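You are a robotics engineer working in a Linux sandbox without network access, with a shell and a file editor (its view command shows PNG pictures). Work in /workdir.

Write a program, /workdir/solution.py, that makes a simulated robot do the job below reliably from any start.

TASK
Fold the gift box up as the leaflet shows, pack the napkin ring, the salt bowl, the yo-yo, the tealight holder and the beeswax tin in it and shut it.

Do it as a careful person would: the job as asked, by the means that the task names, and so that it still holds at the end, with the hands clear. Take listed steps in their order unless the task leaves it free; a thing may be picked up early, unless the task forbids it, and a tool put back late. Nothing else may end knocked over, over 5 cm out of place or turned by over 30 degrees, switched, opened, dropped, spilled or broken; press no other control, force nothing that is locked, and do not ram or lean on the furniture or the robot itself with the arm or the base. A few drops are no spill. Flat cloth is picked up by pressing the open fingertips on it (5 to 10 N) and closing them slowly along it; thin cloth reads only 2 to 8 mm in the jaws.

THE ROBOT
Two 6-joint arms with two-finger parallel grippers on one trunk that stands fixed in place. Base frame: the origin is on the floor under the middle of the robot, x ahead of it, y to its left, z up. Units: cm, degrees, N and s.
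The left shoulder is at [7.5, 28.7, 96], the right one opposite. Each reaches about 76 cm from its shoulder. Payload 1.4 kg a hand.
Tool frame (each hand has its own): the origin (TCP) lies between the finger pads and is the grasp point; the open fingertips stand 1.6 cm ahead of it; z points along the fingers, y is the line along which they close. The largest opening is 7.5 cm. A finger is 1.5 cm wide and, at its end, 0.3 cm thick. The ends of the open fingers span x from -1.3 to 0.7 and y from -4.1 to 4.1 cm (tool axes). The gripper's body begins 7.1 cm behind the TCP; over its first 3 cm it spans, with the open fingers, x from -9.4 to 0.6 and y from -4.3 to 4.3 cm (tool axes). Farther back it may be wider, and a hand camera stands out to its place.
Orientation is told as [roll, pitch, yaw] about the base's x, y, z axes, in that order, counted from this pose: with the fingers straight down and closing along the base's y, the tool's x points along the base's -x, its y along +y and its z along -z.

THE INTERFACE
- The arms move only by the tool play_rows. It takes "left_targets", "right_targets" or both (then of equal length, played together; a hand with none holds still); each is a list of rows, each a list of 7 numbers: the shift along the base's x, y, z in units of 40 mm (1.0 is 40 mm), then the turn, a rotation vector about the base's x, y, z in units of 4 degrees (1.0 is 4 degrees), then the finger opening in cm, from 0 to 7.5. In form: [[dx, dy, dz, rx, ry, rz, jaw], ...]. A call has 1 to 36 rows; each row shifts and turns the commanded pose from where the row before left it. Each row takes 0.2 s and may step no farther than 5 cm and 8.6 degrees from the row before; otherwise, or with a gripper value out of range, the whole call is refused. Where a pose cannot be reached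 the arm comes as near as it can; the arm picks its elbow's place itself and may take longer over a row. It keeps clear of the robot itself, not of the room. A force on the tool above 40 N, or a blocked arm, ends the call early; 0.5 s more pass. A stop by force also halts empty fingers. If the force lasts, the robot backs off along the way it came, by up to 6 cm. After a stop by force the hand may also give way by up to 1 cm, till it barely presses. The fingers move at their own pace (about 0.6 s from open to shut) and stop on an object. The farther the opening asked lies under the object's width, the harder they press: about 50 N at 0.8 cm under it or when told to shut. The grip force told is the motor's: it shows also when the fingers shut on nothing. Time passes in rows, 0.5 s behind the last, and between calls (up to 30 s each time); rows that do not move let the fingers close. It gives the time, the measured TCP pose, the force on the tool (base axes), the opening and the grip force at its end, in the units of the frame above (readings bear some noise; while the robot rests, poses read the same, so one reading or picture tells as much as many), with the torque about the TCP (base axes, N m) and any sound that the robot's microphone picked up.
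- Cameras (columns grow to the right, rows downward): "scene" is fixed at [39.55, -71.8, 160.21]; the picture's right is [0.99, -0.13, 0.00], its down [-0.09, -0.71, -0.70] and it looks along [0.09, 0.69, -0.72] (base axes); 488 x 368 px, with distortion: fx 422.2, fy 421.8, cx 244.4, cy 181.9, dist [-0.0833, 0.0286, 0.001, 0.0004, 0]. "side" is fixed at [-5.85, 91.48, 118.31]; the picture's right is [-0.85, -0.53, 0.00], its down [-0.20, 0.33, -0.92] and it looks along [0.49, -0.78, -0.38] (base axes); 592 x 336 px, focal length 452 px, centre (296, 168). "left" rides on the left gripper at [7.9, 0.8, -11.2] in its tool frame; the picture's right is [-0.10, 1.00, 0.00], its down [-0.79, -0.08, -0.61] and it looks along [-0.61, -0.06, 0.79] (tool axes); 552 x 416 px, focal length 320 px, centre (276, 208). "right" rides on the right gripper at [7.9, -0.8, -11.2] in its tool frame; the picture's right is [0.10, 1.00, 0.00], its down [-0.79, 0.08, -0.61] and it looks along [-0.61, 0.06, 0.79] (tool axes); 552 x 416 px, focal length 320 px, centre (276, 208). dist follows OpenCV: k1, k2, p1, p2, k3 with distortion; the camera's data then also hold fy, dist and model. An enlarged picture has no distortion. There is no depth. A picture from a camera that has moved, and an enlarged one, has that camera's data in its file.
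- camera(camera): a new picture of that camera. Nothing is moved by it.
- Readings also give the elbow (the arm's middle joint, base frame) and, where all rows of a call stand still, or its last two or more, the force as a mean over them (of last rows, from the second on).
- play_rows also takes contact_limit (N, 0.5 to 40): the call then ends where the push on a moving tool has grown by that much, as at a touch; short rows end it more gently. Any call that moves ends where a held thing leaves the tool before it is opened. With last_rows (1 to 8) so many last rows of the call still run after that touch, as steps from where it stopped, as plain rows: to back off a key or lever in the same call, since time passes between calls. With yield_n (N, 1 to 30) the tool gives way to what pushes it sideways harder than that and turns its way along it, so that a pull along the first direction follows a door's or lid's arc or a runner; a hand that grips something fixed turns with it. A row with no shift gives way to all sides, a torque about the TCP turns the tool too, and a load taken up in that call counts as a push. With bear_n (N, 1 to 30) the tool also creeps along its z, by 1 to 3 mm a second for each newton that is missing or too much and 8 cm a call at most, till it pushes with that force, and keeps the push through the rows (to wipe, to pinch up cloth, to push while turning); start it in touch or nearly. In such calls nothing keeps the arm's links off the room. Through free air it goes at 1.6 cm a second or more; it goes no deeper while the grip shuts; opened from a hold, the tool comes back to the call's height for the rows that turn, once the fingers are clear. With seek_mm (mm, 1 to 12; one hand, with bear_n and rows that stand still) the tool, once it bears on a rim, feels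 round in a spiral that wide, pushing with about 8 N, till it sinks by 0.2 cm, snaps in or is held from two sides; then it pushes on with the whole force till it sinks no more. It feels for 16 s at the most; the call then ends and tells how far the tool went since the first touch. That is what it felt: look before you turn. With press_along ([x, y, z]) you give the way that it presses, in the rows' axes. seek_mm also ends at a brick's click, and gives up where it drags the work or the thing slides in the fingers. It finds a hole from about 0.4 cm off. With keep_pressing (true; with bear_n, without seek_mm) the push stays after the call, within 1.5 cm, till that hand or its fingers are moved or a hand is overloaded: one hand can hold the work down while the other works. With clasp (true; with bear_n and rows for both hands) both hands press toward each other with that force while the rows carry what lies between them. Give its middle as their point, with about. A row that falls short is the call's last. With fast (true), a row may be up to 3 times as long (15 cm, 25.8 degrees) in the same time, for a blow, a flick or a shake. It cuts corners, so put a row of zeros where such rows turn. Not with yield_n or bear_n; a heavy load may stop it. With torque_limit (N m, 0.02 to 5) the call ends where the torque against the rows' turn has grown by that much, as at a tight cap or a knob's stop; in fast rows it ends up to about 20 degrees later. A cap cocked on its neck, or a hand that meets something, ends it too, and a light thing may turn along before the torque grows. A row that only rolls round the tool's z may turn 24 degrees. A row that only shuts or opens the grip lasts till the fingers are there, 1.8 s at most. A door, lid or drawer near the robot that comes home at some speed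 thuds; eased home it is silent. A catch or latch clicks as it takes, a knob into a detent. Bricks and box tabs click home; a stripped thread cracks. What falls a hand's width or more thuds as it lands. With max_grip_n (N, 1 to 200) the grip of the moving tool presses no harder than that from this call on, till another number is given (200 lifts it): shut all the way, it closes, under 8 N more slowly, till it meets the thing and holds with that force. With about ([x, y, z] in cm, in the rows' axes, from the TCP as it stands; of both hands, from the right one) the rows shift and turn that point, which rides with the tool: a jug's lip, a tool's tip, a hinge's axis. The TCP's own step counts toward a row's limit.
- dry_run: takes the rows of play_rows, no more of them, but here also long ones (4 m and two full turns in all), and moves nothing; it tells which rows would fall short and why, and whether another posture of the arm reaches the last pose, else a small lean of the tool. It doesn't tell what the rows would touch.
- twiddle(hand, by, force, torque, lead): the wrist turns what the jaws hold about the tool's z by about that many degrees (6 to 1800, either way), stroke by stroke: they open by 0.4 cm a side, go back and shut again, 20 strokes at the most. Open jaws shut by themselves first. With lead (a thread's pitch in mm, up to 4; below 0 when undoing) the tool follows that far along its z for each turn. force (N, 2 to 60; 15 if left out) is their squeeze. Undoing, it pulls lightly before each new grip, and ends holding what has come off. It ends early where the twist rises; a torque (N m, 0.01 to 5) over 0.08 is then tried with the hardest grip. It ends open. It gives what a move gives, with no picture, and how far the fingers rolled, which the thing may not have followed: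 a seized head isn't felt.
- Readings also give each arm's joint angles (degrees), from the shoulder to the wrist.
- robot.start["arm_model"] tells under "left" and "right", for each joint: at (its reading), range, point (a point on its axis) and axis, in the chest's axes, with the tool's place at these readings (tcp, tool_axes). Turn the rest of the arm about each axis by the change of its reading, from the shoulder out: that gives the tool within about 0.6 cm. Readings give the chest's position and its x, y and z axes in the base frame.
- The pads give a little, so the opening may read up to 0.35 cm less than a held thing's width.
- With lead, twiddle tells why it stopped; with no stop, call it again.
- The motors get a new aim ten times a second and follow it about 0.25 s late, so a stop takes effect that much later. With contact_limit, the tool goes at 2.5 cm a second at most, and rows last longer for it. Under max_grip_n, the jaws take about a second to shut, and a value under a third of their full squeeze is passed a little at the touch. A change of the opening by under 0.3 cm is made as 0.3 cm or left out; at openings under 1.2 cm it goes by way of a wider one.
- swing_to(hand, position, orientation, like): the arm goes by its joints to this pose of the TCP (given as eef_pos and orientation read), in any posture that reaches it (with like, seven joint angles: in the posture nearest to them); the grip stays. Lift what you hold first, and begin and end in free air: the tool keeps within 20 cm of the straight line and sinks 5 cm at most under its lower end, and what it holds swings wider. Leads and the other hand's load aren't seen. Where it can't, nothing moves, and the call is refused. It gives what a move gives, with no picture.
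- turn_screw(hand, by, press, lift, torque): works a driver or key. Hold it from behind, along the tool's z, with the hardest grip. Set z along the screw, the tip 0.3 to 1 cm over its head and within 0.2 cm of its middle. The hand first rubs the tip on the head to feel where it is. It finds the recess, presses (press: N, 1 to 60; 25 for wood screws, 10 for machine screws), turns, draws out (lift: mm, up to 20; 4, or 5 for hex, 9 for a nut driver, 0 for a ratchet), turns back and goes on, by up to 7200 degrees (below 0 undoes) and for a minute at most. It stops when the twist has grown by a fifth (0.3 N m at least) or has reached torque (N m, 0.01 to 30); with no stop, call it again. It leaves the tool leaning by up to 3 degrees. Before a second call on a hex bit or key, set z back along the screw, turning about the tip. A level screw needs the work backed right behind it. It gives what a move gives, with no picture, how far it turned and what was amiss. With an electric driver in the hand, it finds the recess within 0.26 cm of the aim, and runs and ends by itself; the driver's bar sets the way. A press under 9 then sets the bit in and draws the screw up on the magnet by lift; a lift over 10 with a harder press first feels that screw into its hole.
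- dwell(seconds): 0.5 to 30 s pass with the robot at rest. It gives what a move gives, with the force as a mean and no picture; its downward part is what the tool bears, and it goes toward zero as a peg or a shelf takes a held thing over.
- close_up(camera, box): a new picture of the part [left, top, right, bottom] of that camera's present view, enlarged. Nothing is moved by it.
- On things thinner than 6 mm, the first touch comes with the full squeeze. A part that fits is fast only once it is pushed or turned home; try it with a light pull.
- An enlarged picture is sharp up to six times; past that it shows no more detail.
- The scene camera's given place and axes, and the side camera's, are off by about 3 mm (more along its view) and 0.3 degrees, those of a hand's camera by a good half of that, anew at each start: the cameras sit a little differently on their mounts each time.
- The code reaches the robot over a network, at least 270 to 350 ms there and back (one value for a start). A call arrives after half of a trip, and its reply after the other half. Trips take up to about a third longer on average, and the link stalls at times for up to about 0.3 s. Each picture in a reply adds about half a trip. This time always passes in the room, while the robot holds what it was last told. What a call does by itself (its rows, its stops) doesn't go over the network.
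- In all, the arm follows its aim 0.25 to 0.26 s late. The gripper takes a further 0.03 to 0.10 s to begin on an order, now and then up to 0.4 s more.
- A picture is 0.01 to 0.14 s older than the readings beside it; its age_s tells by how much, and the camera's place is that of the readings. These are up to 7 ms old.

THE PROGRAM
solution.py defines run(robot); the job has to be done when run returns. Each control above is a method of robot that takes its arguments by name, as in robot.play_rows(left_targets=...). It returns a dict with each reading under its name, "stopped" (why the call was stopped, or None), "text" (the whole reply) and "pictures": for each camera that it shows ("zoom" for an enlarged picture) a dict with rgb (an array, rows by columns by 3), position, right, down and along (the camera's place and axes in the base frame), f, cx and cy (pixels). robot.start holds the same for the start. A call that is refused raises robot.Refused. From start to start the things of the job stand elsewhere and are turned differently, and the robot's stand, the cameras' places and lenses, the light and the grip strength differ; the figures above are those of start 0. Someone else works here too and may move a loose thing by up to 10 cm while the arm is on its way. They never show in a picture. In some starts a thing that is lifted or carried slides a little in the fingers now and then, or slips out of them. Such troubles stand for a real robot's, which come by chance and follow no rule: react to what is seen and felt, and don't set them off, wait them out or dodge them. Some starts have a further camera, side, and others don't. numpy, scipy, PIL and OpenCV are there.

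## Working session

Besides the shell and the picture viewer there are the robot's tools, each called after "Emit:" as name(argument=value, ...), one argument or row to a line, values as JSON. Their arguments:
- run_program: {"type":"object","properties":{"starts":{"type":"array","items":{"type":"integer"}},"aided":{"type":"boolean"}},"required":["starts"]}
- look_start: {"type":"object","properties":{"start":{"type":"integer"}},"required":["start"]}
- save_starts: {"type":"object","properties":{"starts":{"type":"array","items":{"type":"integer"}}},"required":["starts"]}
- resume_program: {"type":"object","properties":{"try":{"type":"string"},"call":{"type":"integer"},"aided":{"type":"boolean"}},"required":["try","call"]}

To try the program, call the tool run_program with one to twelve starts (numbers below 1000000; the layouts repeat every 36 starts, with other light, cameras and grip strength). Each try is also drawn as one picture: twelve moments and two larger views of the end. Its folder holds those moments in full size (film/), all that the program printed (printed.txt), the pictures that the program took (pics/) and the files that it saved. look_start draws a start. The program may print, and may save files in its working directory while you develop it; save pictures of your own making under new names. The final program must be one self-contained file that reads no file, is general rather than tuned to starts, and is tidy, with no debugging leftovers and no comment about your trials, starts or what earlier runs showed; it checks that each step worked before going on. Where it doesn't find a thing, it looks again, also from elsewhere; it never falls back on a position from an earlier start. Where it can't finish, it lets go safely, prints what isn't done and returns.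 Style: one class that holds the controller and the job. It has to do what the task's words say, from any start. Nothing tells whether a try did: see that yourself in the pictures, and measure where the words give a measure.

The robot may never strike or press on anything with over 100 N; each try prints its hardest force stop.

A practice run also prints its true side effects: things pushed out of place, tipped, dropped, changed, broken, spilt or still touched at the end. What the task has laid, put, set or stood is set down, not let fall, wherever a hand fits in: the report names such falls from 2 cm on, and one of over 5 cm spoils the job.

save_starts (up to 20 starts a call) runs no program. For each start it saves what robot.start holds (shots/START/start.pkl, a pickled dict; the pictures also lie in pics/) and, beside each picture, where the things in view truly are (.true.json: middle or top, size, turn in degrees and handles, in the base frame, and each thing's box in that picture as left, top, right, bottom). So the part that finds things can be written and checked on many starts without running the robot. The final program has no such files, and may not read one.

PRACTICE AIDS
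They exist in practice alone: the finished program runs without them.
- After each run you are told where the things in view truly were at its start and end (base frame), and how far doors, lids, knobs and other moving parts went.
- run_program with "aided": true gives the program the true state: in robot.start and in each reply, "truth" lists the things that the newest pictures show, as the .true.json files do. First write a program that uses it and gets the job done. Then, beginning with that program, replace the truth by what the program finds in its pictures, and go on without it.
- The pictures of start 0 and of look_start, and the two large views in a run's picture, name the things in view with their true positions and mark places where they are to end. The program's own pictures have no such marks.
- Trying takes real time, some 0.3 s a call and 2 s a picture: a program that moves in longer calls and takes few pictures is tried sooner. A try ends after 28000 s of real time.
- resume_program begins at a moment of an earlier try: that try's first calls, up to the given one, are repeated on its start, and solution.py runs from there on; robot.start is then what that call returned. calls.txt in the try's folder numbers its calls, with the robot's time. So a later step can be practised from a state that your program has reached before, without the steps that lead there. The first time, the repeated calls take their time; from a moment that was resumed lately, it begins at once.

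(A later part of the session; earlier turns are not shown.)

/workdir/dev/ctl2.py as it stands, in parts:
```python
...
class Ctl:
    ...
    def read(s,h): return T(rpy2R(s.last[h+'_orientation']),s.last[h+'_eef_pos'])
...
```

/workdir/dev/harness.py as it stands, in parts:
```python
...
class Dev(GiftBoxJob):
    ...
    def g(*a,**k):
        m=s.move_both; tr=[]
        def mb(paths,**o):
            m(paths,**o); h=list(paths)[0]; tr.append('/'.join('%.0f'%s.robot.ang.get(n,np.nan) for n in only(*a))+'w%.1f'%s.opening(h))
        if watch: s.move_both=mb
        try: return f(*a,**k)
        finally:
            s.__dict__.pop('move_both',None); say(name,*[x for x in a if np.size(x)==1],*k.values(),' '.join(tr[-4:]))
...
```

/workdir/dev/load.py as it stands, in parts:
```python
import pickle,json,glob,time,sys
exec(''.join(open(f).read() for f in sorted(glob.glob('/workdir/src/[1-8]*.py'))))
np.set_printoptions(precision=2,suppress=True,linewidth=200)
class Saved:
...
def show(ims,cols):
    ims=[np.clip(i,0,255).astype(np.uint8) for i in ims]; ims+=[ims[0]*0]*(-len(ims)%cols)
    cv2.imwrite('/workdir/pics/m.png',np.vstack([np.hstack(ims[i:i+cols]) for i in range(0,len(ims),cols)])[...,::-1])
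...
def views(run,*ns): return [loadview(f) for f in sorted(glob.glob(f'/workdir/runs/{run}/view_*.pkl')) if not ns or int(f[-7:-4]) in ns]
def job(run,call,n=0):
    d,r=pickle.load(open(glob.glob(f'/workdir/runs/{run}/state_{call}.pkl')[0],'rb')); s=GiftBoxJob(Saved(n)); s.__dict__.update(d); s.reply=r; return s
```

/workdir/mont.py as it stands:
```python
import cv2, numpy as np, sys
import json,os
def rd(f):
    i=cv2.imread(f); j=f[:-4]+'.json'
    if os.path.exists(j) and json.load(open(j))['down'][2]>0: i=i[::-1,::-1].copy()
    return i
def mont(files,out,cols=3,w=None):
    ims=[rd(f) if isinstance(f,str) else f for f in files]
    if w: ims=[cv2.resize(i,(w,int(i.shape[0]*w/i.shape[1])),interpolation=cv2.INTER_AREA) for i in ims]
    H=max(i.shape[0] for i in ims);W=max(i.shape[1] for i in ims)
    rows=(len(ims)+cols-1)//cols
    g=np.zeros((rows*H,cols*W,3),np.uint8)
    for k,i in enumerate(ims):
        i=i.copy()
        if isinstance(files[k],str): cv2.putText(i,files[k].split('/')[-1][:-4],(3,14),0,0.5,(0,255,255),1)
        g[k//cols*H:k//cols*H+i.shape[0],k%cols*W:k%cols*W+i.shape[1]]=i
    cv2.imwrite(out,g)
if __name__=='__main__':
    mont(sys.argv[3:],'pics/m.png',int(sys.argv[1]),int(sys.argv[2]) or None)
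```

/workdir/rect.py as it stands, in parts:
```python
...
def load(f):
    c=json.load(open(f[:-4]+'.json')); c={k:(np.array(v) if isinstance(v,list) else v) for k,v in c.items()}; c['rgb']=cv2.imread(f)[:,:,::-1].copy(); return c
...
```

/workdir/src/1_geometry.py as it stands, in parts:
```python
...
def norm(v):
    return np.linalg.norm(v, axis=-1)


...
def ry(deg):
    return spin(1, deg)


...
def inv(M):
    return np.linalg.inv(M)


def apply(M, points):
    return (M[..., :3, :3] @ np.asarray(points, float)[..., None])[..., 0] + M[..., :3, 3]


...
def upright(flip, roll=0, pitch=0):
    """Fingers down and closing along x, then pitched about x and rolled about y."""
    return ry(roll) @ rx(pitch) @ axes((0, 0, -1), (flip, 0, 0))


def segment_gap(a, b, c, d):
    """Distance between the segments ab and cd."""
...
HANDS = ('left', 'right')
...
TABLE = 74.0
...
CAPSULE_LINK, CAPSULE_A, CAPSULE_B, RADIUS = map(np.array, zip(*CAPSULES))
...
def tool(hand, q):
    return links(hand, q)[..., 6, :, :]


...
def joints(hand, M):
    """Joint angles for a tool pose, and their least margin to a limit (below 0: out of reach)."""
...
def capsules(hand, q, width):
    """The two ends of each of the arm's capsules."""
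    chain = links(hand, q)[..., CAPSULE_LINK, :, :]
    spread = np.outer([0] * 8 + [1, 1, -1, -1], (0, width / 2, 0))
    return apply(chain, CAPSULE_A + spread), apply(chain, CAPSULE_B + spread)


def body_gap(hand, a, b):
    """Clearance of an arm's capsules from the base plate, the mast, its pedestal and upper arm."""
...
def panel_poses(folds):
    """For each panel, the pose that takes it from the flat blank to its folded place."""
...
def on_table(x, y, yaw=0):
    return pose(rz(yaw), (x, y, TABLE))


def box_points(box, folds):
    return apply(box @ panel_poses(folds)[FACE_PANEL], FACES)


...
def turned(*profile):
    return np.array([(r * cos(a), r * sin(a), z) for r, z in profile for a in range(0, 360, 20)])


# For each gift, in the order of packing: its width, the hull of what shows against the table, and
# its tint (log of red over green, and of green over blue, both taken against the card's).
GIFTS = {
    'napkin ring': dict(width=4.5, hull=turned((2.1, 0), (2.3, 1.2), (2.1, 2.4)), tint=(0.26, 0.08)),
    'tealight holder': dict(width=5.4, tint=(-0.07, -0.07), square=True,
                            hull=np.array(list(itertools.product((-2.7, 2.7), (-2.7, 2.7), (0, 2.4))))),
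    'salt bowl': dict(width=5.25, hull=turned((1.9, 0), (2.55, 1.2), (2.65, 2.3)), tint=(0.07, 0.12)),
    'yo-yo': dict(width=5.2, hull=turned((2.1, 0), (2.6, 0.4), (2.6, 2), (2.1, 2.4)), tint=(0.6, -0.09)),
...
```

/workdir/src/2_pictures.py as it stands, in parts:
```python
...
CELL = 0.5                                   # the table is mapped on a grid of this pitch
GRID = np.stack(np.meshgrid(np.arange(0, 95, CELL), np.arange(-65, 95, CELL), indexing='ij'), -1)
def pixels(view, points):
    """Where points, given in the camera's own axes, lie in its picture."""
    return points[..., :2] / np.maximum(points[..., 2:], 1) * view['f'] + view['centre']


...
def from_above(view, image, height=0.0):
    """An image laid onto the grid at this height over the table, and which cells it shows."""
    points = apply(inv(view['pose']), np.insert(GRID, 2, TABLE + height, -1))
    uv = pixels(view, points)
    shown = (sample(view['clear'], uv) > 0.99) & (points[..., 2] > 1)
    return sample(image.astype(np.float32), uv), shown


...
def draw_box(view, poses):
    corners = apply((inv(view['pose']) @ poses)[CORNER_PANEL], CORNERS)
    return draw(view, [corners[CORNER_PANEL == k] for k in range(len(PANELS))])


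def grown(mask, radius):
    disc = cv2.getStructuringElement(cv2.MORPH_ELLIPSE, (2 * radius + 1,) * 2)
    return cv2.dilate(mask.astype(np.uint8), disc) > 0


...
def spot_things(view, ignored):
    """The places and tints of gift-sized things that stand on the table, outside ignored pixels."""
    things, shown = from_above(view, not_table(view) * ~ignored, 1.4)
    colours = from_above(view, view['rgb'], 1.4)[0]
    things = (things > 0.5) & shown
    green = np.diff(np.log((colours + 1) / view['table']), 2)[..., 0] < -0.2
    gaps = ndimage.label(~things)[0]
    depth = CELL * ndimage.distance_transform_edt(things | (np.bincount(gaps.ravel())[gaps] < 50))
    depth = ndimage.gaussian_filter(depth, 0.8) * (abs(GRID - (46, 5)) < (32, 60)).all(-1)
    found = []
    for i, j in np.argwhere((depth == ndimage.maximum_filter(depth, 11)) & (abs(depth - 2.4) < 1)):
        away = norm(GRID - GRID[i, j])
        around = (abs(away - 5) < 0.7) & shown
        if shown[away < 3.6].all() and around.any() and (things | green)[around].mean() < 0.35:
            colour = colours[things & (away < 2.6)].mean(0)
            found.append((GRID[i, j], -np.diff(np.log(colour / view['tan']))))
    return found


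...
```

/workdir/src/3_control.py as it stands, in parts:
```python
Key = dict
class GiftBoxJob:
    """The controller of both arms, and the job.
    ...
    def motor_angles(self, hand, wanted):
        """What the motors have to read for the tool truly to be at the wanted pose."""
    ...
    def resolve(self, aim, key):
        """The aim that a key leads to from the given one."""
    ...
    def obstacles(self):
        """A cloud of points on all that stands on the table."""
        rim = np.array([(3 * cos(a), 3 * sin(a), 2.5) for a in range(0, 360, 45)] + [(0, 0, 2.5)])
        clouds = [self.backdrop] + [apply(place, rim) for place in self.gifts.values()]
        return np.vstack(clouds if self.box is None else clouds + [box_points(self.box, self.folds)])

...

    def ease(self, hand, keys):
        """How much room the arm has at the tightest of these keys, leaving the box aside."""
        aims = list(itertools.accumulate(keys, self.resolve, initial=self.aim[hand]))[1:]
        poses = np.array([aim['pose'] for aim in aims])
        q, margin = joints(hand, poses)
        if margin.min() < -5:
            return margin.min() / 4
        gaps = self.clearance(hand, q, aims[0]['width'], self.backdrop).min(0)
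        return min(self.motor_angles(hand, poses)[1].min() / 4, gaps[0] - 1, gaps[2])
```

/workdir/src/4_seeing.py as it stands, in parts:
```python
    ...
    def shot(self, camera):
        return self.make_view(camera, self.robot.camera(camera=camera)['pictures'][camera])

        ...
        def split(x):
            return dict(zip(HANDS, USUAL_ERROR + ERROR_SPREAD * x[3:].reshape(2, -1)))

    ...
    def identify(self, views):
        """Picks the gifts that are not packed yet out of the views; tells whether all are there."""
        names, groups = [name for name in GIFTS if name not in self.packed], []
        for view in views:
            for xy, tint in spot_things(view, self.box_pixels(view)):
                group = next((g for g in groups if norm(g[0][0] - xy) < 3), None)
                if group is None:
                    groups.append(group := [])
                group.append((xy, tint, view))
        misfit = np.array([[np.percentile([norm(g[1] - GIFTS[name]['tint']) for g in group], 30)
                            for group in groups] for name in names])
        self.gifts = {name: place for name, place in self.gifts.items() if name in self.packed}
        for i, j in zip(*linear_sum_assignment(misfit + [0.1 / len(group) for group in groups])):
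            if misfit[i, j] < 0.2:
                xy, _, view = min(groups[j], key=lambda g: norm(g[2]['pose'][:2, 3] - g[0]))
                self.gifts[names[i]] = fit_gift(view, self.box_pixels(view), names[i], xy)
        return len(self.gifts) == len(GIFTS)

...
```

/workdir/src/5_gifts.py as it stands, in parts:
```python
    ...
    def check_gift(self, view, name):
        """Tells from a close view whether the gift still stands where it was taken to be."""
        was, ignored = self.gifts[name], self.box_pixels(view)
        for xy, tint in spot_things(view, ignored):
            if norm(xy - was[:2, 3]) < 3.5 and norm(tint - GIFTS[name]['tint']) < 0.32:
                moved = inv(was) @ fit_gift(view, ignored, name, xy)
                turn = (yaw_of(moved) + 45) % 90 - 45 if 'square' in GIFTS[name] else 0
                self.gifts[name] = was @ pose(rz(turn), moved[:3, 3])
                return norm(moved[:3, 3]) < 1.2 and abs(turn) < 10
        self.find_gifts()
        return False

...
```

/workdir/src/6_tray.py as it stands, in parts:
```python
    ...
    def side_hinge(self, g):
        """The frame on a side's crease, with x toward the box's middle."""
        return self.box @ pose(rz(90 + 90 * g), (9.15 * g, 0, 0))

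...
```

Emit:
run_program(
  starts=[28,34,1],
  aided=true,
)

```text
start 28: the program ran to its end; ended at 334 s after 131 calls; force stops 1, the hardest at 40 N; side effects: none; picture: runs/075_start28/film.png
truly, at the start (base frame, cm): gift box middle [51.5, 11.9, 74.1], turned -27.0 degrees; napkin ring middle [44.3, -38.2, 75.2], turned 22.0 degrees; gift box inside top [51.6, 12.1, 74.3], turned -27.0 degrees; salt bowl middle [42.4, -14.3, 75.2], turned 103.0 degrees; yo-yo middle [51.4, -26.3, 75.2], turned -98.0 degrees; tealight holder middle [50.4, -16.5, 75.2], turned -171.0 degrees; beeswax tin middle [37.1, -22.4, 75.0], turned 80.0 degrees; gift box left front ear middle [35.6, 6.2, 74.1], turned to -0.0 degrees (shut 90.0, open 0.0); gift box inner wall middle [43.5, -3.8, 74.1], turned to 0.0 degrees (shut 90.0, open 0.0); gift box left side middle [41.2, 17.2, 74.1], turned to 0.0 degrees (shut 90.0, open 0.0); gift box wall top middle [44.8, -1.4, 74.1], turned to -0.0 degrees (shut 90.0, open 0.0); gift box front wall middle [46.0, 1.1, 74.1], turned to -0.0 degrees (shut 90.0, open 0.0); gift box left back ear middle [46.7, 27.9, 74.1], turned to 0.0 degrees (shut 90.0, open 0.0); gift box right front ear middle [56.3, -4.3, 74.1], turned to -0.0 degrees (shut 90.0, open 0.0); gift box right side middle [61.9, 6.7, 74.1], turned to 0.0 degrees (shut 90.0, open 0.0); gift box back wall middle [57.0, 22.7, 74.1], turned to -0.0 degrees (shut 90.0, open 0.0)
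truly, at the end (base frame, cm): gift box middle [42.1, 17.5, 74.1], turned -29.0 degrees; napkin ring middle [44.3, -38.2, 75.2], turned 22.0 degrees; gift box inside top [42.2, 17.6, 74.3], turned -29.0 degrees; salt bowl middle [61.8, -21.2, 75.2], turned 89.0 degrees; yo-yo middle [51.4, -26.3, 75.2], turned -98.0 degrees; tealight holder middle [53.6, -16.8, 75.2], turned -165.0 degrees; beeswax tin middle [59.0, -30.2, 75.0], turned 65.0 degrees; gift box right side middle [52.2, 12.0, 74.9], turned to 18.5 degrees (shut 90.0, open 0.0); gift box right back ear middle [58.0, 22.6, 74.9], turned to 0.0 degrees (shut 90.0, open 0.0); gift box right front ear middle [46.3, 1.2, 74.9], turned to 0.0 degrees (shut 90.0, open 0.0); gift box back wall middle [48.0, 28.1, 74.2], turned to 0.0 degrees (shut 90.0, open 0.0); gift box front wall middle [36.3, 6.8, 74.2], turned to 0.1 degrees (shut 90.0, open 0.0); gift box wall top middle [35.0, 4.4, 74.2], turned to -0.0 degrees (shut 90.0, open 0.0); gift box inner wall middle [33.6, 2.0, 74.2], turned to -0.0 degrees (shut 90.0, open 0.0); gift box left side middle [31.9, 23.1, 74.2], turned to 0.0 degrees (shut 90.0, open 0.0); gift box right lid wing middle [63.0, 33.5, 74.2], turned to 0.0 degrees (shut 90.0, open 0.0)
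truly, parts that move: gift box left front ear turns from 90 (shut) to 0 (open) degrees: -0 at the start, -0 to -0 on the way, 0 at the end; gift box inner wall turns from 90 (shut) to 0 (open) degrees: 0 at the start, 0 to 0 on the way, -0 at the end; gift box left side turns from 90 (shut) to 0 (open) degrees: 0 at the start, 0 to 0 on the way, 0 at the end; gift box wall top turns from 90 (shut) to 0 (open) degrees: -0 at the start, -0 to -0 on the way, -0 at the end; gift box front wall turns from 90 (shut) to 0 (open) degrees: -0 at the start, -0 to 0.1 on the way, 0.1 at the end; gift box left back ear turns from 90 (shut) to 0 (open) degrees: 0 at the start, 0 to 0 on the way, 0 at the end; gift box right front ear turns from 90 (shut) to 0 (open) degrees: -0 at the start, -0 to -0 on the way, 0 at the end; gift box right side turns from 90 (shut) to 0 (open) degrees: 0 at the start, 0 to 18.5 on the way, 18.5 at the end

start 34: the program ran to its end; ended at 468 s after 173 calls; force stops 0; side effects: gift box right side is still touched; picture: runs/075_start34/film.png
truly, at the start (base frame, cm): gift box middle [30.5, 22.1, 74.1], turned 14.0 degrees; napkin ring middle [19.9, 2.6, 75.2], turned 120.0 degrees; gift box inside top [30.5, 22.2, 74.3], turned 14.0 degrees; salt bowl middle [23.5, -9.3, 75.2], turned 3.0 degrees; yo-yo middle [32.8, -10.8, 75.2], turned 165.0 degrees; tealight holder middle [46.5, -9.6, 75.2], turned -17.0 degrees; beeswax tin middle [43.3, -22.1, 75.0], turned -99.0 degrees; gift box front wall middle [33.4, 10.3, 74.1], turned to -0.0 degrees (shut 90.0, open 0.0); gift box wall top middle [34.1, 7.6, 74.1], turned to -0.0 degrees (shut 90.0, open 0.0); gift box inner wall middle [34.8, 4.9, 74.1],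 turned to 0.0 degrees (shut 90.0, open 0.0); gift box left front ear middle [22.2, 7.4, 74.1], turned to -0.0 degrees (shut 90.0, open 0.0); gift box right front ear middle [44.7, 13.0, 74.1], turned to -0.0 degrees (shut 90.0, open 0.0); gift box left side middle [19.2, 19.2, 74.1], turned to 0.0 degrees (shut 90.0, open 0.0); gift box right side middle [41.8, 24.9, 74.1], turned to 0.0 degrees (shut 90.0, open 0.0); gift box back wall middle [27.6, 33.8, 74.1], turned to -0.0 degrees (shut 90.0, open 0.0); gift box left back ear middle [16.3, 31.0, 74.1], turned to 0.0 degrees (shut 90.0, open 0.0)
truly, at the end (base frame, cm): gift box middle [34.5, 14.8, 74.2], turned 15.0 degrees; napkin ring middle [53.8, -13.2, 75.2], turned 76.0 degrees; gift box inside top [34.4, 15.0, 74.3], turned 15.0 degrees; salt bowl middle [60.0, -20.0, 75.2], turned -59.0 degrees; yo-yo middle [56.9, -29.1, 75.2], turned 135.0 degrees; tealight holder middle [51.1, -23.0, 75.2], turned -29.0 degrees; beeswax tin middle [45.2, -29.0, 75.0], turned -115.0 degrees; gift box left side middle [23.2, 11.8, 74.2], turned to 0.0 degrees (shut 90.0, open 0.0); gift box left front ear middle [26.4, 0.0, 74.2], turned to 0.1 degrees (shut 90.0, open 0.0); gift box front wall middle [37.6, 3.1, 74.2], turned to 0.0 degrees (shut 90.0, open 0.0); gift box wall top middle [38.3, 0.4, 74.2], turned to 0.0 degrees (shut 90.0, open 0.0); gift box inner wall middle [39.0, -2.3, 74.2], turned to 0.0 degrees (shut 90.0, open 0.0); gift box left back ear middle [20.1, 23.5, 74.2], turned to 0.2 degrees (shut 90.0, open 0.0); gift box right side middle [44.4, 17.5, 76.3], turned to 62.1 degrees (shut 90.0, open 0.0); gift box back wall middle [31.3, 26.5, 74.1], turned to -0.0 degrees (shut 90.0, open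 0.0); gift box right front ear middle [47.6, 5.6, 76.3], turned to 0.0 degrees (shut 90.0, open 0.0)
truly, parts that move: gift box front wall turns from 90 (shut) to 0 (open) degrees: -0 at the start, -0 to 0.1 on the way, 0 at the end; gift box wall top turns from 90 (shut) to 0 (open) degrees: -0 at the start, -0 to -0 on the way, 0 at the end; gift box inner wall turns from 90 (shut) to 0 (open) degrees: 0 at the start, 0 to 0 on the way, 0 at the end; gift box left front ear turns from 90 (shut) to 0 (open) degrees: -0 at the start, -0 to 0.1 on the way, 0.1 at the end; gift box right front ear turns from 90 (shut) to 0 (open) degrees: -0 at the start, -0 to -0 on the way, 0 at the end; gift box left side turns from 90 (shut) to 0 (open) degrees: 0 at the start, 0 to 0 on the way, 0 at the end; gift box right side turns from 90 (shut) to 0 (open) degrees: 0 at the start, 0 to 117.2 on the way, 62.1 at the end; gift box back wall turns from 90 (shut) to 0 (open) degrees: -0 at the start, -0 to 0.2 on the way, -0 at the end

start 1: the program ran to its end; ended at 296 s after 127 calls; force stops 0; side effects: none; picture: runs/075_start1/film.png
truly, at the start (base frame, cm): gift box middle [41.5, 17.9, 74.1], turned 3.0 degrees; napkin ring middle [30.8, -15.1, 75.2], turned -86.0 degrees; gift box inside top [41.5, 18.0, 74.3], turned 3.0 degrees; salt bowl middle [46.0, -10.5, 75.2], turned 121.0 degrees; yo-yo middle [60.6, -4.0, 75.2], turned -72.0 degrees; tealight holder middle [44.5, -21.2, 75.2], turned -61.0 degrees; beeswax tin middle [33.2, -22.7, 75.0], turned 74.0 degrees; gift box left front ear middle [30.7, 4.9, 74.1], turned to -0.0 degrees (shut 90.0, open 0.0); gift box left side middle [29.9, 17.2, 74.1], turned to 0.0 degrees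 (shut 90.0, open 0.0); gift box front wall middle [42.3, 5.7, 74.1], turned to -0.0 degrees (shut 90.0, open 0.0); gift box wall top middle [42.4, 3.0, 74.1], turned to -0.0 degrees (shut 90.0, open 0.0); gift box inner wall middle [42.6, 0.2, 74.1], turned to 0.0 degrees (shut 90.0, open 0.0); gift box left back ear middle [29.2, 29.2, 74.1], turned to 0.0 degrees (shut 90.0, open 0.0); gift box back wall middle [40.8, 30.0, 74.1], turned to -0.0 degrees (shut 90.0, open 0.0); gift box right front ear middle [53.9, 6.3, 74.1], turned to -0.0 degrees (shut 90.0, open 0.0); gift box right side middle [53.1, 18.6, 74.1], turned to 0.0 degrees (shut 90.0, open 0.0)
truly, at the end (base frame, cm): gift box middle [41.5, 17.9, 74.1], turned 3.0 degrees; napkin ring middle [30.8, -15.1, 75.2], turned -86.0 degrees; gift box inside top [41.5, 18.0, 74.3], turned 3.0 degrees; salt bowl middle [46.0, -10.5, 75.2], turned 121.0 degrees; yo-yo middle [60.6, -4.0, 75.2], turned -72.0 degrees; tealight holder middle [44.5, -21.2, 75.2], turned -61.0 degrees; beeswax tin middle [33.2, -22.7, 75.0], turned 74.0 degrees; gift box lid flap middle [39.4, 52.7, 74.1], turned to 0.0 degrees (shut 90.0, open 0.0); gift box left lid wing middle [29.5, 41.2, 74.1], turned to 0.0 degrees (shut 90.0, open 0.0); gift box lid middle [40.1, 41.5, 74.1], turned to 0.0 degrees (shut 90.0, open 0.0); gift box right lid wing middle [50.7, 42.5, 74.1], turned to 0.0 degrees (shut 90.0, open 0.0); gift box left back ear middle [29.2, 29.2, 74.1], turned to 0.0 degrees (shut 90.0, open 0.0); gift box back wall middle [40.8, 30.0, 74.1], turned to -0.0 degrees (shut 90.0, open 0.0); gift box right back ear middle [52.4, 30.6, 74.1], turned to 0.0 degrees (shut 90.0, open 0.0); gift box left side middle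 [29.9, 17.2, 74.1], turned to 0.0 degrees (shut 90.0, open 0.0); gift box inner wall middle [42.6, 0.2, 74.1], turned to 0.0 degrees (shut 90.0, open 0.0)
truly, parts that move: gift box left front ear turns from 90 (shut) to 0 (open) degrees: -0 at the start, -0 to -0 on the way, -0 at the end; gift box left side turns from 90 (shut) to 0 (open) degrees: 0 at the start, 0 to 0 on the way, 0 at the end; gift box front wall turns from 90 (shut) to 0 (open) degrees: -0 at the start, -0 to -0 on the way, -0 at the end; gift box wall top turns from 90 (shut) to 0 (open) degrees: -0 at the start, -0 to -0 on the way, -0 at the end; gift box inner wall turns from 90 (shut) to 0 (open) degrees: 0 at the start, 0 to 0 on the way, 0 at the end; gift box left back ear turns from 90 (shut) to 0 (open) degrees: 0 at the start, 0 to 0 on the way, 0 at the end; gift box back wall turns from 90 (shut) to 0 (open) degrees: -0 at the start, -0 to -0 on the way, -0 at the end; gift box right front ear turns from 90 (shut) to 0 (open) degrees: -0 at the start, -0 to -0 on the way, -0 at the end
```

```bash
cd /workdir && cat > lg.sh <<'E'
#!/bin/bash
# lg.sh [regex] [lines]: logs of all starts of the last run
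cd /workdir; n=$(ls runs | tail -1 | cut -c1-3); for d in runs/${R:-$n}_*${S}; do echo "## $d $(tail -1 $d/calls.txt | cut -c1-30)"; grep -E "${1:-.}" $d/log.txt | cut -c1-${W:-200} | tail -${2:-60}; done; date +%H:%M
E
./lg.sh
```

```text
## runs/075_start1 127 296.0 s camera
22 0.9 err-0.3,0.1,0.4
  File "solution.py", line 1392, in run
    try: experiment(robot)
         ~~~~~~~~~~^^^^^^^
  File "solution.py", line 1398, in experiment
    s.survey(); say(s.gifterr(),'depth',s.depth()); s.save('surveyed')
    ~~~~~~~~^^
  File "solution.py", line 999, in survey
    self.find_gifts()
    ~~~~~~~~~~~~~~~^^
  File "solution.py", line 993, in find_gifts
    raise RuntimeError('not found: ' + ', '.join(set(GIFTS) - set(self.gifts)))
RuntimeError: not found: beeswax tin
## runs/075_start28 131 334.2 s play_rows
22 0.8 err-1.2,0.1,0.6
napk:-0.3,0.9 teal:-0.8,0.8,1 salt:-0.8,0.8 yo-y:-0.5,0.9 bees:-0.6,0.8 depth 74.5
== surveyed call 84 t 191 cpu 14
napk:-0.3,0.9 yo-y:-0.5,0.9 teal:-0.6,0.8,0 salt:-0.8,1.2 bees:0.0,1.2
== room call 116 t 270 cpu 17
 look 118 l 1.00 (50.5,12.5,-26) err-1.2,0.0,0.7 LS=-0/0 RS=0/0
draw_nearer w7.5 w7.5
 look 122 l 0.99 (41.0,18.0,-28) err-1.2,-0.1,0.5 LS=-1/0 RS=1/-0
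stroke 1 left 1 0 -0w7.5 0w6.4 7w0.0 7w7.5
 look 128 l 1.00 (41.2,17.9,-28) err-1.2,-0.0,1.0 LS=-3/0 RS=7/7
   > 131 stopped in row 9 (left hand): the force on the tool passed its limit at 40 N (the readings are from after the stop); the commanded
stroke 1 left 1 0 7w7.5 7w6.4
  File "solution.py", line 705, in move
    self.move_both({hand: keys}, **options)
    ~~~~~~~~~~~~~~^^^^^^^^^^^^^^^^^^^^^^^^^
  File "solution.py", line 1381, in mb
    m(paths,**o); h=list(paths)[0]; tr.append('/'.join('%.0f'%s.robot.ang.get(n,np.nan) for n in only(*a))+'w%.1f'%s.opening(h))
    ~^^^^^^^^^^^
  File "solution.py", line 698, in move_both
    self.play({hand: rows + rows[-1:] * hold for hand, rows in targets.items()}, **limits)
    ~~~~~~~~~^^^^^^^^^^^^^^^^^^^^^^^^^^^^^^^^^^^^^^^^^^^^^^^^^^^^^^^^^^^^^^^^^^^^^^^^^^^^^
  File "solution.py", line 682, in play
    raise RuntimeError(stopped.split(';')[0])
RuntimeError: stopped in row 9 (left hand): the force on the tool passed its limit at 40 N (the readings are from after the stop)
## runs/075_start34 173 467.8 s play_rows
21 0.8 err-0.2,-0.2,-0.1
napk:-0.5,-0.0 teal:-0.2,-0.1,1 salt:-0.6,-0.2 yo-y:-0.2,0.0 bees:-0.6,0.1 depth 57.0
== surveyed call 81 t 185 cpu 13
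napk:0.2,-0.8 teal:-0.1,0.0,-1 salt:0.0,0.0 yo-y:0.1,0.1 bees:-0.2,0.0
== room call 133 t 318 cpu 16
 look 135 l 0.97 (30.2,21.3,14) err-0.2,-0.3,-0.2 LS=-1/-0 RS=0/0
stroke 1 left -1 0 0w7.5 0w6.5 8w0.0 8w7.5
 look 141 l 0.90 (30.6,21.3,14) err-0.2,-0.2,-0.2 LS=-1/0 RS=9/8
stroke 1 left -1 0 8w7.5 8w6.5 38w4.5 18w7.5
 look 147 l 0.89 (29.5,21.1,13) err-0.2,-0.2,-0.3 LS=-0/0 RS=19/18
stroke 1 left -1 0 18w7.5 18w6.4 50w4.3 26w7.5
 look 153 l 0.88 (28.3,20.9,11) err-0.1,-0.2,0.0 LS=-1/0 RS=28/26
stroke 1 left -1 0 26w7.5 26w6.5 61w4.0 34w7.5
 look 159 l 0.83 (26.7,20.6,10) err-0.1,-0.2,-0.3 LS=-2/0 RS=36/34
stroke 1 left -1 0 34w7.5 35w6.2 117w0.3 63w7.5
 look 165 l 0.74 (25.4,20.2,9) err-0.2,-0.3,-0.4 LS=69/0 RS=66/63
 look 170 l 0.99 (34.3,14.6,15) err-0.2,-0.2,-0.4 LS=2/0 RS=66/63
slide_box 0/63w6.9 0/67w1.1 0/63w7.0 0/63w7.0
   > 173 the left forearm leant on something, up to 16 N
   > 173 stopped in row 18 (left hand): the arm was blocked; the commanded pose is now the measured one
crease_side -1 0w7.0 0w0.0
  File "solution.py", line 705, in move
    self.move_both({hand: keys}, **options)
    ~~~~~~~~~~~~~~^^^^^^^^^^^^^^^^^^^^^^^^^
  File "solution.py", line 1381, in mb
    m(paths,**o); h=list(paths)[0]; tr.append('/'.join('%.0f'%s.robot.ang.get(n,np.nan) for n in only(*a))+'w%.1f'%s.opening(h))
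    ~^^^^^^^^^^^
  File "solution.py", line 698, in move_both
    self.play({hand: rows + rows[-1:] * hold for hand, rows in targets.items()}, **limits)
    ~~~~~~~~~^^^^^^^^^^^^^^^^^^^^^^^^^^^^^^^^^^^^^^^^^^^^^^^^^^^^^^^^^^^^^^^^^^^^^^^^^^^^^
  File "solution.py", line 682, in play
    raise RuntimeError(stopped.split(';')[0])
RuntimeError: stopped in row 18 (left hand): the arm was blocked
14:07
```

```bash
cd /workdir && python3 - <<'E'
exec(open('/workdir/dev/load.py').read())
for v in views('075_start1')[26:40]:
    print([(t.round(2).tolist()) for xy,t in spot_things(v,grown(draw_box(v,v['box']@panel_poses({})),4)) if norm(xy-(33.2,-22.7))<3],v['tan'].round(),end='')
s=job('075_start34',133,34); s.box=on_table(34.5,14.8,15); s.folds={'right side':63}; s.frame=s.side_hinge(-1); P=box_points(s.box,s.folds)
print()
for way in ((1,0,-30),(-1,0,-30),(-1,0,-15)):
  for roll in (49,56,63):
    M=s.resolve(s.aim['left'],Key(R=upright(way[0],roll,way[2]),at=ry(roll)@(0,way[1],1.5),tip=(0,0)))['pose']; q,m=joints('left',M); a,b=capsules('left',q,0)
    print(way,roll,q.round(),(segment_gap(a[:,None],b[:,None],P,P).min(1)-RADIUS).round(1)[:8])
E
python3 mont.py 2 500 $(ls runs/075_start34/film/* | tail -2)
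```

```text
[] [254. 234. 169.][] [254. 234. 169.][] [254. 234. 169.][[-0.07000000029802322, 0.11999999731779099]] [254. 234. 169.][[-0.07999999821186066, 0.019999999552965164]] [254. 234. 169.][] [254. 234. 169.][] [254. 234. 169.][] [183. 150. 109.][] [183. 150. 109.][] [183. 150. 109.][] [183. 150. 109.][] [254. 234. 169.][[-0.07999999821186066, -0.09000000357627869], [-0.07999999821186066, -0.09000000357627869]] [254. 234. 169.][] [254. 234. 169.]
(1, 0, -30) 49 [ 15.  49. 108.  52.  40. -59.] [16.3 10.3  1.7  9.8  7.5  4.2  2.8  5.7]
(1, 0, -30) 56 [ 14.  57. 100.  62.  38. -64.] [16.3  7.8 -1.2  7.1  5.1  3.5  1.4  4. ]
(1, 0, -30) 63 [ 13.  64.  91.  73.  36. -69.] [16.3  5.4 -2.   4.2  2.8  2.7  0.3  2.2]
(-1, 0, -30) 49 [  5.  50. 121.  47.  46. 108.] [16.2  6.9  0.9  7.3  4.9  8.5  2.5  0.3]
(-1, 0, -30) 56 [  4.  56. 115.  56.  45. 105.] [16.2  4.3 -0.5  4.6  3.8  7.1  1.1  0.3]
(-1, 0, -30) 63 [  3.  63. 108.  65.  44. 102.] [16.2  1.7 -2.1  1.9  2.6  5.6 -0.   0.5]
(-1, 0, -15) 49 [ 10.  51. 112.  59.  57. 110.] [16.2  8.2  0.3  8.   6.6  9.7  3.3  1.9]
(-1, 0, -15) 56 [  9.  58. 104.  67.  56. 106.] [16.2  5.8 -1.6  5.3  5.2  7.9  1.9  0.7]
(-1, 0, -15) 63 [  9.  64.  97.  76.  54. 103.] [16.2  3.5 -2.7  2.6  3.3  6.2  0.5  0.1]
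```

View /workdir/pics/m.png

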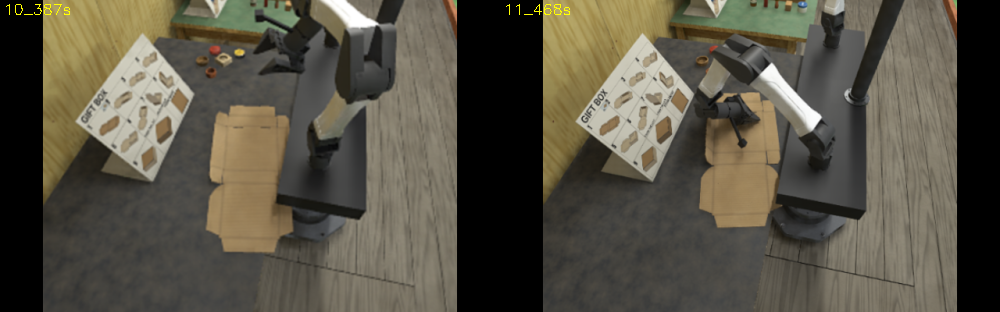

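```bash
cd /workdir && python3 - <<'E'
exec(open('/workdir/dev/load.py').read())
ims=[]
V=[v for v in views('075_start1') if v['camera']=='right']
for n in GIFTS:
  k=0
  for v in V:
    t={t['name']:t for t in v['truth']}
    if n not in t or k>=10: continue
    u=pixels(v,apply(inv(v['pose']),t[n]['centre'])).astype(int)
    if not (40<u[0]<510 and 40<u[1]<375) or v['clear'][u[1],u[0]]<1: continue
    ims.append(cv2.resize(v['raw'][u[1]-40:u[1]+40,u[0]-40:u[0]+40],(90,90))); k+=1
  ims+=[ims[0]*0]*(10-k)
show(ims,10)
# exposure over all saved starts
out=[]
for n in range(36):
    s=GiftBoxJob(Saved(n))
    for h in HANDS:
        v=s.shot(h); rgb=v['rgb']; col,sh=from_above(v,rgb); m=sh&(abs(GRID-(45,0))<(12,35)).all(-1)
        if m.sum()>100: out.append(int(np.percentile(col[m][:,0],20)))
print(sorted(out)); print(V[-1]['table'])
E
```

```text
[52, 64, 65, 65, 70, 72, 73, 73, 73, 74, 74, 74, 74, 74, 75, 76, 76, 78, 78, 78, 79, 79, 79, 79, 79, 80, 80, 80, 80, 80, 80, 81, 81, 83, 83, 83, 83, 83, 84, 85, 85, 86, 86, 86, 86, 86, 86, 86, 86, 87, 87, 87, 87, 87, 87, 87, 88, 88, 88, 91, 91, 91, 94, 95, 95, 96, 96, 102, 103, 105, 110, 126]
[150.65 143.86 131.15]
```

View /workdir/pics/m.png

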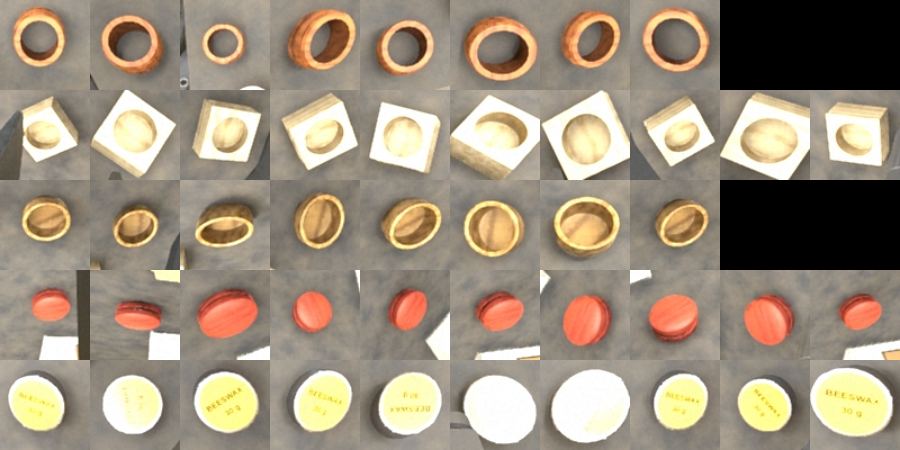

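```bash
cd /workdir && python3 - <<'E'
p='src/2_pictures.py'; s=open(p).read()
s=s.replace('''            colour = colours[things & (away < 2.6)].mean(0)
            found.append((GRID[i, j], -np.diff(np.log(colour / view['tan']))))''','''            colour = np.log(colours[things & (away < 2.6)].mean(0) / view['table'])
            area = np.sum(things & (away < 4.2)) * CELL**2
            found.append((GRID[i, j], np.r_[-np.diff(colour), colour[1], area]))''')
s=s.replace('"""The places and tints of gift-sized things that stand on the table, outside ignored pixels."""','"""The places and looks of gift-sized things that stand on the table, outside ignored pixels."""')
open(p,'w').write(s)
E
cat > dev/feat.py <<'E'
exec(open('/workdir/dev/load.py').read())
F={}
for run in sys.argv[1:]:
  for v0 in views(run):
    if 'tan' not in v0 or v0['camera'] not in HANDS or not v0['truth'] or v0['box'] is None: continue
    t={t['name']:t for t in v0['truth']}
    for gain in (1,1.8) if v0['table'][0]<110 else (1,):
        v=dict(v0,rgb=np.clip(v0['rgb']*gain,0,255),table=v0['table']*gain,tan=np.clip(v0['tan']*gain,0,255)); w=np.array((1,0,-v['table'][0]/v['table'][2]),np.float32); v['card']=np.clip(2.5*(v['rgb']@w)/(v['tan']@w)-0.4,0,1)
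        for xy,f in spot_things(v,grown(draw_box(v,v['box']@panel_poses(v['folds'])),4)):
            n=next((n for n in GIFTS if n in t and norm(xy-t[n]['centre'][:2])<4.5),'none'); F.setdefault(n,[]).append(np.r_[f,xy])
for n,f in sorted(F.items()):
    f=np.array(f); print(n[:6],len(f),*[np.percentile(f[:,i],(0,10,50,90,100)).round(2) for i in range(4)])
print(np.array(F['none']).round(2)[:14]); pickle.dump(F,open('/tmp/F.pkl','wb'))
E
python3 dev/feat.py '074*' '075*'
```

```text
beeswa 121 [-0.05 -0.03  0.01  0.11  0.12] [-0.07  0.12  0.51  0.67  0.83] [0.4  0.41 0.65 0.9  1.12] [17.25 18.75 20.5  25.25 35.25]
napkin 136 [0.14 0.26 0.39 0.46 0.49] [0.18 0.25 0.37 0.43 0.47] [-0.59 -0.34 -0.11  0.02  0.22] [ 9.5  15.12 23.25 35.12 39.5 ]
none 136 [-0.05  0.01  0.03  0.13  0.41] [-0.05  0.03  0.11  0.24  0.49] [-0.85 -0.39 -0.06  0.56  1.08] [15.25 21.62 29.12 40.12 50.  ]
salt b 146 [0.1  0.16 0.21 0.24 0.26] [0.24 0.34 0.41 0.46 0.48] [-0.41 -0.02  0.12  0.23  0.32] [25.75 28.25 32.75 41.25 46.75]
tealig 159 [-0.07  0.    0.05  0.08  0.1 ] [-0.02  0.02  0.15  0.22  0.25] [0.09 0.38 0.52 0.75 0.83] [23.  34.  41.5 46.  49. ]
yo-yo 149 [0.35 0.48 0.68 0.77 0.8 ] [-0.03  0.15  0.18  0.22  0.23] [-0.32 -0.2  -0.09  0.08  0.21] [23.25 25.75 30.   37.5  47.25]
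[[ 0.33  0.26 -0.49 34.   63.   -4.5 ]
 [ 0.03  0.09  0.58 24.75 29.5  -9.  ]
 [ 0.14  0.41  0.08 31.25 29.    5.  ]
 [-0.03  0.02  1.08 16.   22.    3.5 ]
 [ 0.07  0.22  0.55 40.   31.    7.  ]
 [ 0.41  0.34 -0.25 25.25 31.5  -2.  ]
 [ 0.23  0.42 -0.04 29.25 40.    2.5 ]
 [ 0.04  0.11  0.12 37.5  14.5   0.5 ]
 [ 0.04  0.11  0.02 40.5  14.5  18.5 ]
 [ 0.05  0.12 -0.03 40.25 14.5  19.  ]
 [-0.05 -0.05  0.65 17.25 22.    3.5 ]
 [ 0.03  0.14  0.4  45.5  31.    7.  ]
 [ 0.41  0.37 -0.32 28.5  31.5  -1.5 ]
 [ 0.23  0.44 -0.11 34.25 40.    3.  ]]
```

```bash
cd /workdir && python3 - <<'E'
def sub(p,a,b,n=1):
    s=open(p).read(); assert s.count(a)>=1,(p,a); open(p,'w').write(s.replace(a,b))
p='src/1_geometry.py'; s=open(p).read(); s=s[:s.index('# For each gift, in the order')]+'''# For each gift, in the order of packing: its width, the hull of what shows against the table, its
# looks and how much they vary. Looks are the logs of red over green, of green over blue and of
# green, all taken against the table's colour, and the area covered.
GIFTS = {
    'napkin ring': dict(width=4.5, hull=turned((2.1, 0), (2.3, 1.2), (2.1, 2.4)),
                        looks=(0.38, 0.35, -0.13, 23), vary=(0.09, 0.08, 0.2, 9)),
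    'tealight holder': dict(width=5.4, square=True,
                            hull=np.array(list(itertools.product((-2.7, 2.7), (-2.7, 2.7), (0, 2.4)))),
                            looks=(0.04, 0.13, 0.55, 41), vary=(0.05, 0.1, 0.18, 6)),
    'salt bowl': dict(width=5.25, hull=turned((1.9, 0), (2.55, 1.2), (2.65, 2.3)),
                      looks=(0.2, 0.4, 0.1, 33), vary=(0.05, 0.08, 0.2, 6)),
    'yo-yo': dict(width=5.2, hull=turned((2.1, 0), (2.6, 0.4), (2.6, 2), (2.1, 2.4)),
                  looks=(0.65, 0.18, -0.08, 31), vary=(0.14, 0.08, 0.2, 7)),
    'beeswax tin': dict(width=5.0, hull=turned((2.45, 2)),
                        looks=(0.03, 0.45, 0.7, 21), vary=(0.07, 0.33, 0.25, 5))}


def unlikeness(looks, name):
    """Under about 3 where a thing of these looks may be this gift."""
    return norm((looks - GIFTS[name]['looks']) / GIFTS[name]['vary'])
'''; open(p,'w').write(s)
p='src/4_seeing.py'
sub(p,"for xy, tint in spot_things","for xy, looks in spot_things"); sub(p,"group.append((xy, tint, view))","group.append((xy, looks, view))")
sub(p,"norm(g[1] - GIFTS[name]['tint'])","unlikeness(g[1], name)"); sub(p,"[0.1 / len(group)","[1 / len(group)"); sub(p,"misfit[i, j] < 0.2","misfit[i, j] < 3")
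p='src/5_gifts.py'
sub(p,"for xy, tint in spot_things","for xy, looks in spot_things"); sub(p,"norm(tint - GIFTS[name]['tint']) < 0.32","unlikeness(looks, name) < 4.5")
p='src/3_control.py'; s=open(p).read(); s=s[:s.index('    def ease(')]+'''    def ease(self, hand, keys):
        """How much room the arm has at the tightest of these keys; the fingers may touch things."""
        aims = list(itertools.accumulate(keys, self.resolve, initial=self.aim[hand]))[1:]
        poses = np.array([aim['pose'] for aim in aims])
        q, margin = joints(hand, poses)
        if margin.min() < -5:
            return margin.min() / 4
        a, b = capsules(hand, q, aims[0]['width'])
        points = self.obstacles()[::2]
        things = segment_gap(a[:, 1:6, None], b[:, 1:6, None], points, points) - RADIUS[1:6, None]
        table = np.minimum(a, b)[:, :6, 2] - RADIUS[:6] - TABLE
        return min(self.motor_angles(hand, poses)[1].min() / 4, body_gap(hand, a, b).min() - 1,
                   things.min(), table.min())
'''; open(p,'w').write(s)
E
cat > dev/sub.py <<'E'
def sub(p,a,b):
    p='/workdir/src/'+[f for f in __import__('os').listdir('/workdir/src') if f.startswith(str(p))][0] if isinstance(p,int) else p
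    s=open(p).read(); assert s.count(a)>=1,(p,a); open(p,'w').write(s.replace(a,b))
def redef(n,name,text):
    """replaces a method or function"""
    import re,glob
    p=glob.glob(f'/workdir/src/{n}_*.py')[0]; s=open(p).read()
    m=re.search(r'^( *)def %s\(.*?(?=^\1(?:def |@|# ---|[A-Za-z])|^[A-Za-z#]|\Z)'%name,s,re.S|re.M) if False else None
    L=s.split('\n'); i=next(k for k,l in enumerate(L) if l.lstrip().startswith(f'def {name}(')); ind=len(L[i])-len(L[i].lstrip()); j=i+1
    while j<len(L) and (not L[j].strip() or len(L[j])-len(L[j].lstrip())>ind): j+=1
    while not L[j-1].strip(): j-=1
    open(p,'w').write('\n'.join(L[:i]+(text.strip('\n').split('\n') if text else [])+L[j+(not text):]))
E
python3 - <<'E'
exec(open('/workdir/dev/load.py').read())
F=pickle.load(open('/tmp/F.pkl','rb'))
for n in GIFTS:
    U=np.array([unlikeness(np.array(F[n])[:,:4],m) for m in GIFTS]); i=list(GIFTS).index(n); print(n,np.percentile(U[i],(50,90,97)).round(1),np.bincount(U.argmin(0),minlength=5))
s=job('075_start34',133,34); s.gifts={}
for h in HANDS: s.aim[h]['pose']=tool(h,np.array((-35.0, 5, 90, 65, 90, 0)))
for other in (0,63):
 for yaw in (-30,-15,0,15,30,45):
    out=[]; g=-1; s.folds={'left side':60,'right side':other}
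    for x in (35,38,41):
      s.backdrop=np.array([(x+20+0.2*u,y,74+u) for y in range(-20,57,2) for u in range(0,31,3)])
      for y in (7.5,16):
        s.box=on_table(x,y,yaw); s.frame=s.side_hinge(g)
        def merit(hand,flip,along,pitch):
            return s.ease(hand,[Key(R=upright(flip,r,pitch),at=ry(r)@(0,along,1.5),tip=(0,0),width=2) for r in (0,30,61)])
        b=max((round(min(merit(*w),4),1),*w) for w in itertools.product(HANDS,(1,-1),(0,-6,6),(0,-15,15,-30,30)))
        out.append('%d,%d:%.1f %s%d,%d,%d'%(x,y,b[0],b[1][0],*b[2:]))
    print(other,yaw,' | '.join(out))
E
```

```text
napkin ring [1.5 2.3 2.8] [127   0   6   0   3]
tealight holder [1.5 1.8 2.7] [  0 155   0   0   4]
salt bowl [1.2 1.9 2.3] [  1   0 145   0   0]
yo-yo [1.1 1.8 2.5] [  0   0   0 149   0]
beeswax tin [1.4 1.8 2.7] [  0   4   0   0 117]
0 -30 35,7:3.0 r-1,6,30 | 35,16:3.0 r-1,6,30 | 38,7:4.0 r-1,0,15 | 38,16:3.0 r-1,0,30 | 41,7:4.0 r-1,-6,15 | 41,16:3.1 r-1,-6,30
0 -15 35,7:3.0 r-1,6,30 | 35,16:2.5 r-1,0,30 | 38,7:3.1 r-1,-6,30 | 38,16:3.1 r-1,-6,30 | 41,7:3.1 r-1,-6,30 | 41,16:3.1 r-1,-6,30
0 0 35,7:1.4 r-1,-6,30 | 35,16:0.4 l1,-6,-30 | 38,7:-1.3 l1,0,-30 | 38,16:-1.3 l1,0,-30 | 41,7:-1.8 l-1,0,-30 | 41,16:-1.7 l-1,6,-30
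0 15 35,7:3.1 l1,-6,-30 | 35,16:1.7 l1,-6,-30 | 38,7:3.1 l1,-6,-30 | 38,16:1.5 l1,-6,-30 | 41,7:1.4 l1,0,-30 | 41,16:-0.3 l1,0,-30
0 30 35,7:3.1 l1,-6,-30 | 35,16:3.1 l1,-6,-30 | 38,7:3.1 l1,-6,-30 | 38,16:3.1 l1,-6,-30 | 41,7:3.1 l1,-6,-30 | 41,16:3.1 l1,-6,-30
0 45 35,7:3.1 l1,-6,-30 | 35,16:3.1 l1,-6,-30 | 38,7:4.0 l1,0,-15 | 38,16:3.3 l1,0,-15 | 41,7:4.0 l1,0,-15 | 41,16:3.1 l1,0,-15
63 -30 35,7:3.0 r-1,6,30 | 35,16:3.0 r-1,6,30 | 38,7:3.0 r-1,6,30 | 38,16:3.0 r-1,0,30 | 41,7:3.1 r-1,-6,30 | 41,16:3.1 r-1,-6,30
63 -15 35,7:2.7 r-1,6,30 | 35,16:2.5 r-1,0,30 | 38,7:1.2 r-1,0,30 | 38,16:2.1 r-1,-6,30 | 41,7:0.6 r-1,0,30 | 41,16:1.5 r-1,-6,30
63 0 35,7:-1.4 r-1,0,30 | 35,16:-1.4 l-1,6,15 | 38,7:-1.3 l1,0,-30 | 38,16:-1.3 l1,0,-30 | 41,7:-1.8 l-1,0,-30 | 41,16:-1.7 l-1,6,-30
63 15 35,7:-0.6 l1,-6,-30 | 35,16:-1.7 l1,0,-15 | 38,7:-0.8 l1,-6,-30 | 38,16:-1.5 l1,6,0 | 41,7:-1.0 l1,-6,-30 | 41,16:-1.5 l-1,0,-15
63 30 35,7:2.2 l1,-6,-30 | 35,16:-0.4 l1,-6,-30 | 38,7:1.7 l1,-6,-30 | 38,16:-0.6 l1,-6,-30 | 41,7:1.3 l1,-6,-30 | 41,16:-0.7 l1,-6,-30
63 45 35,7:3.1 l1,-6,-30 | 35,16:2.6 l1,-6,-30 | 38,7:3.1 l1,-6,-30 | 38,16:2.3 l1,-6,-30 | 41,7:3.1 l1,-6,-30 | 41,16:2.0 l1,-6,-30
```

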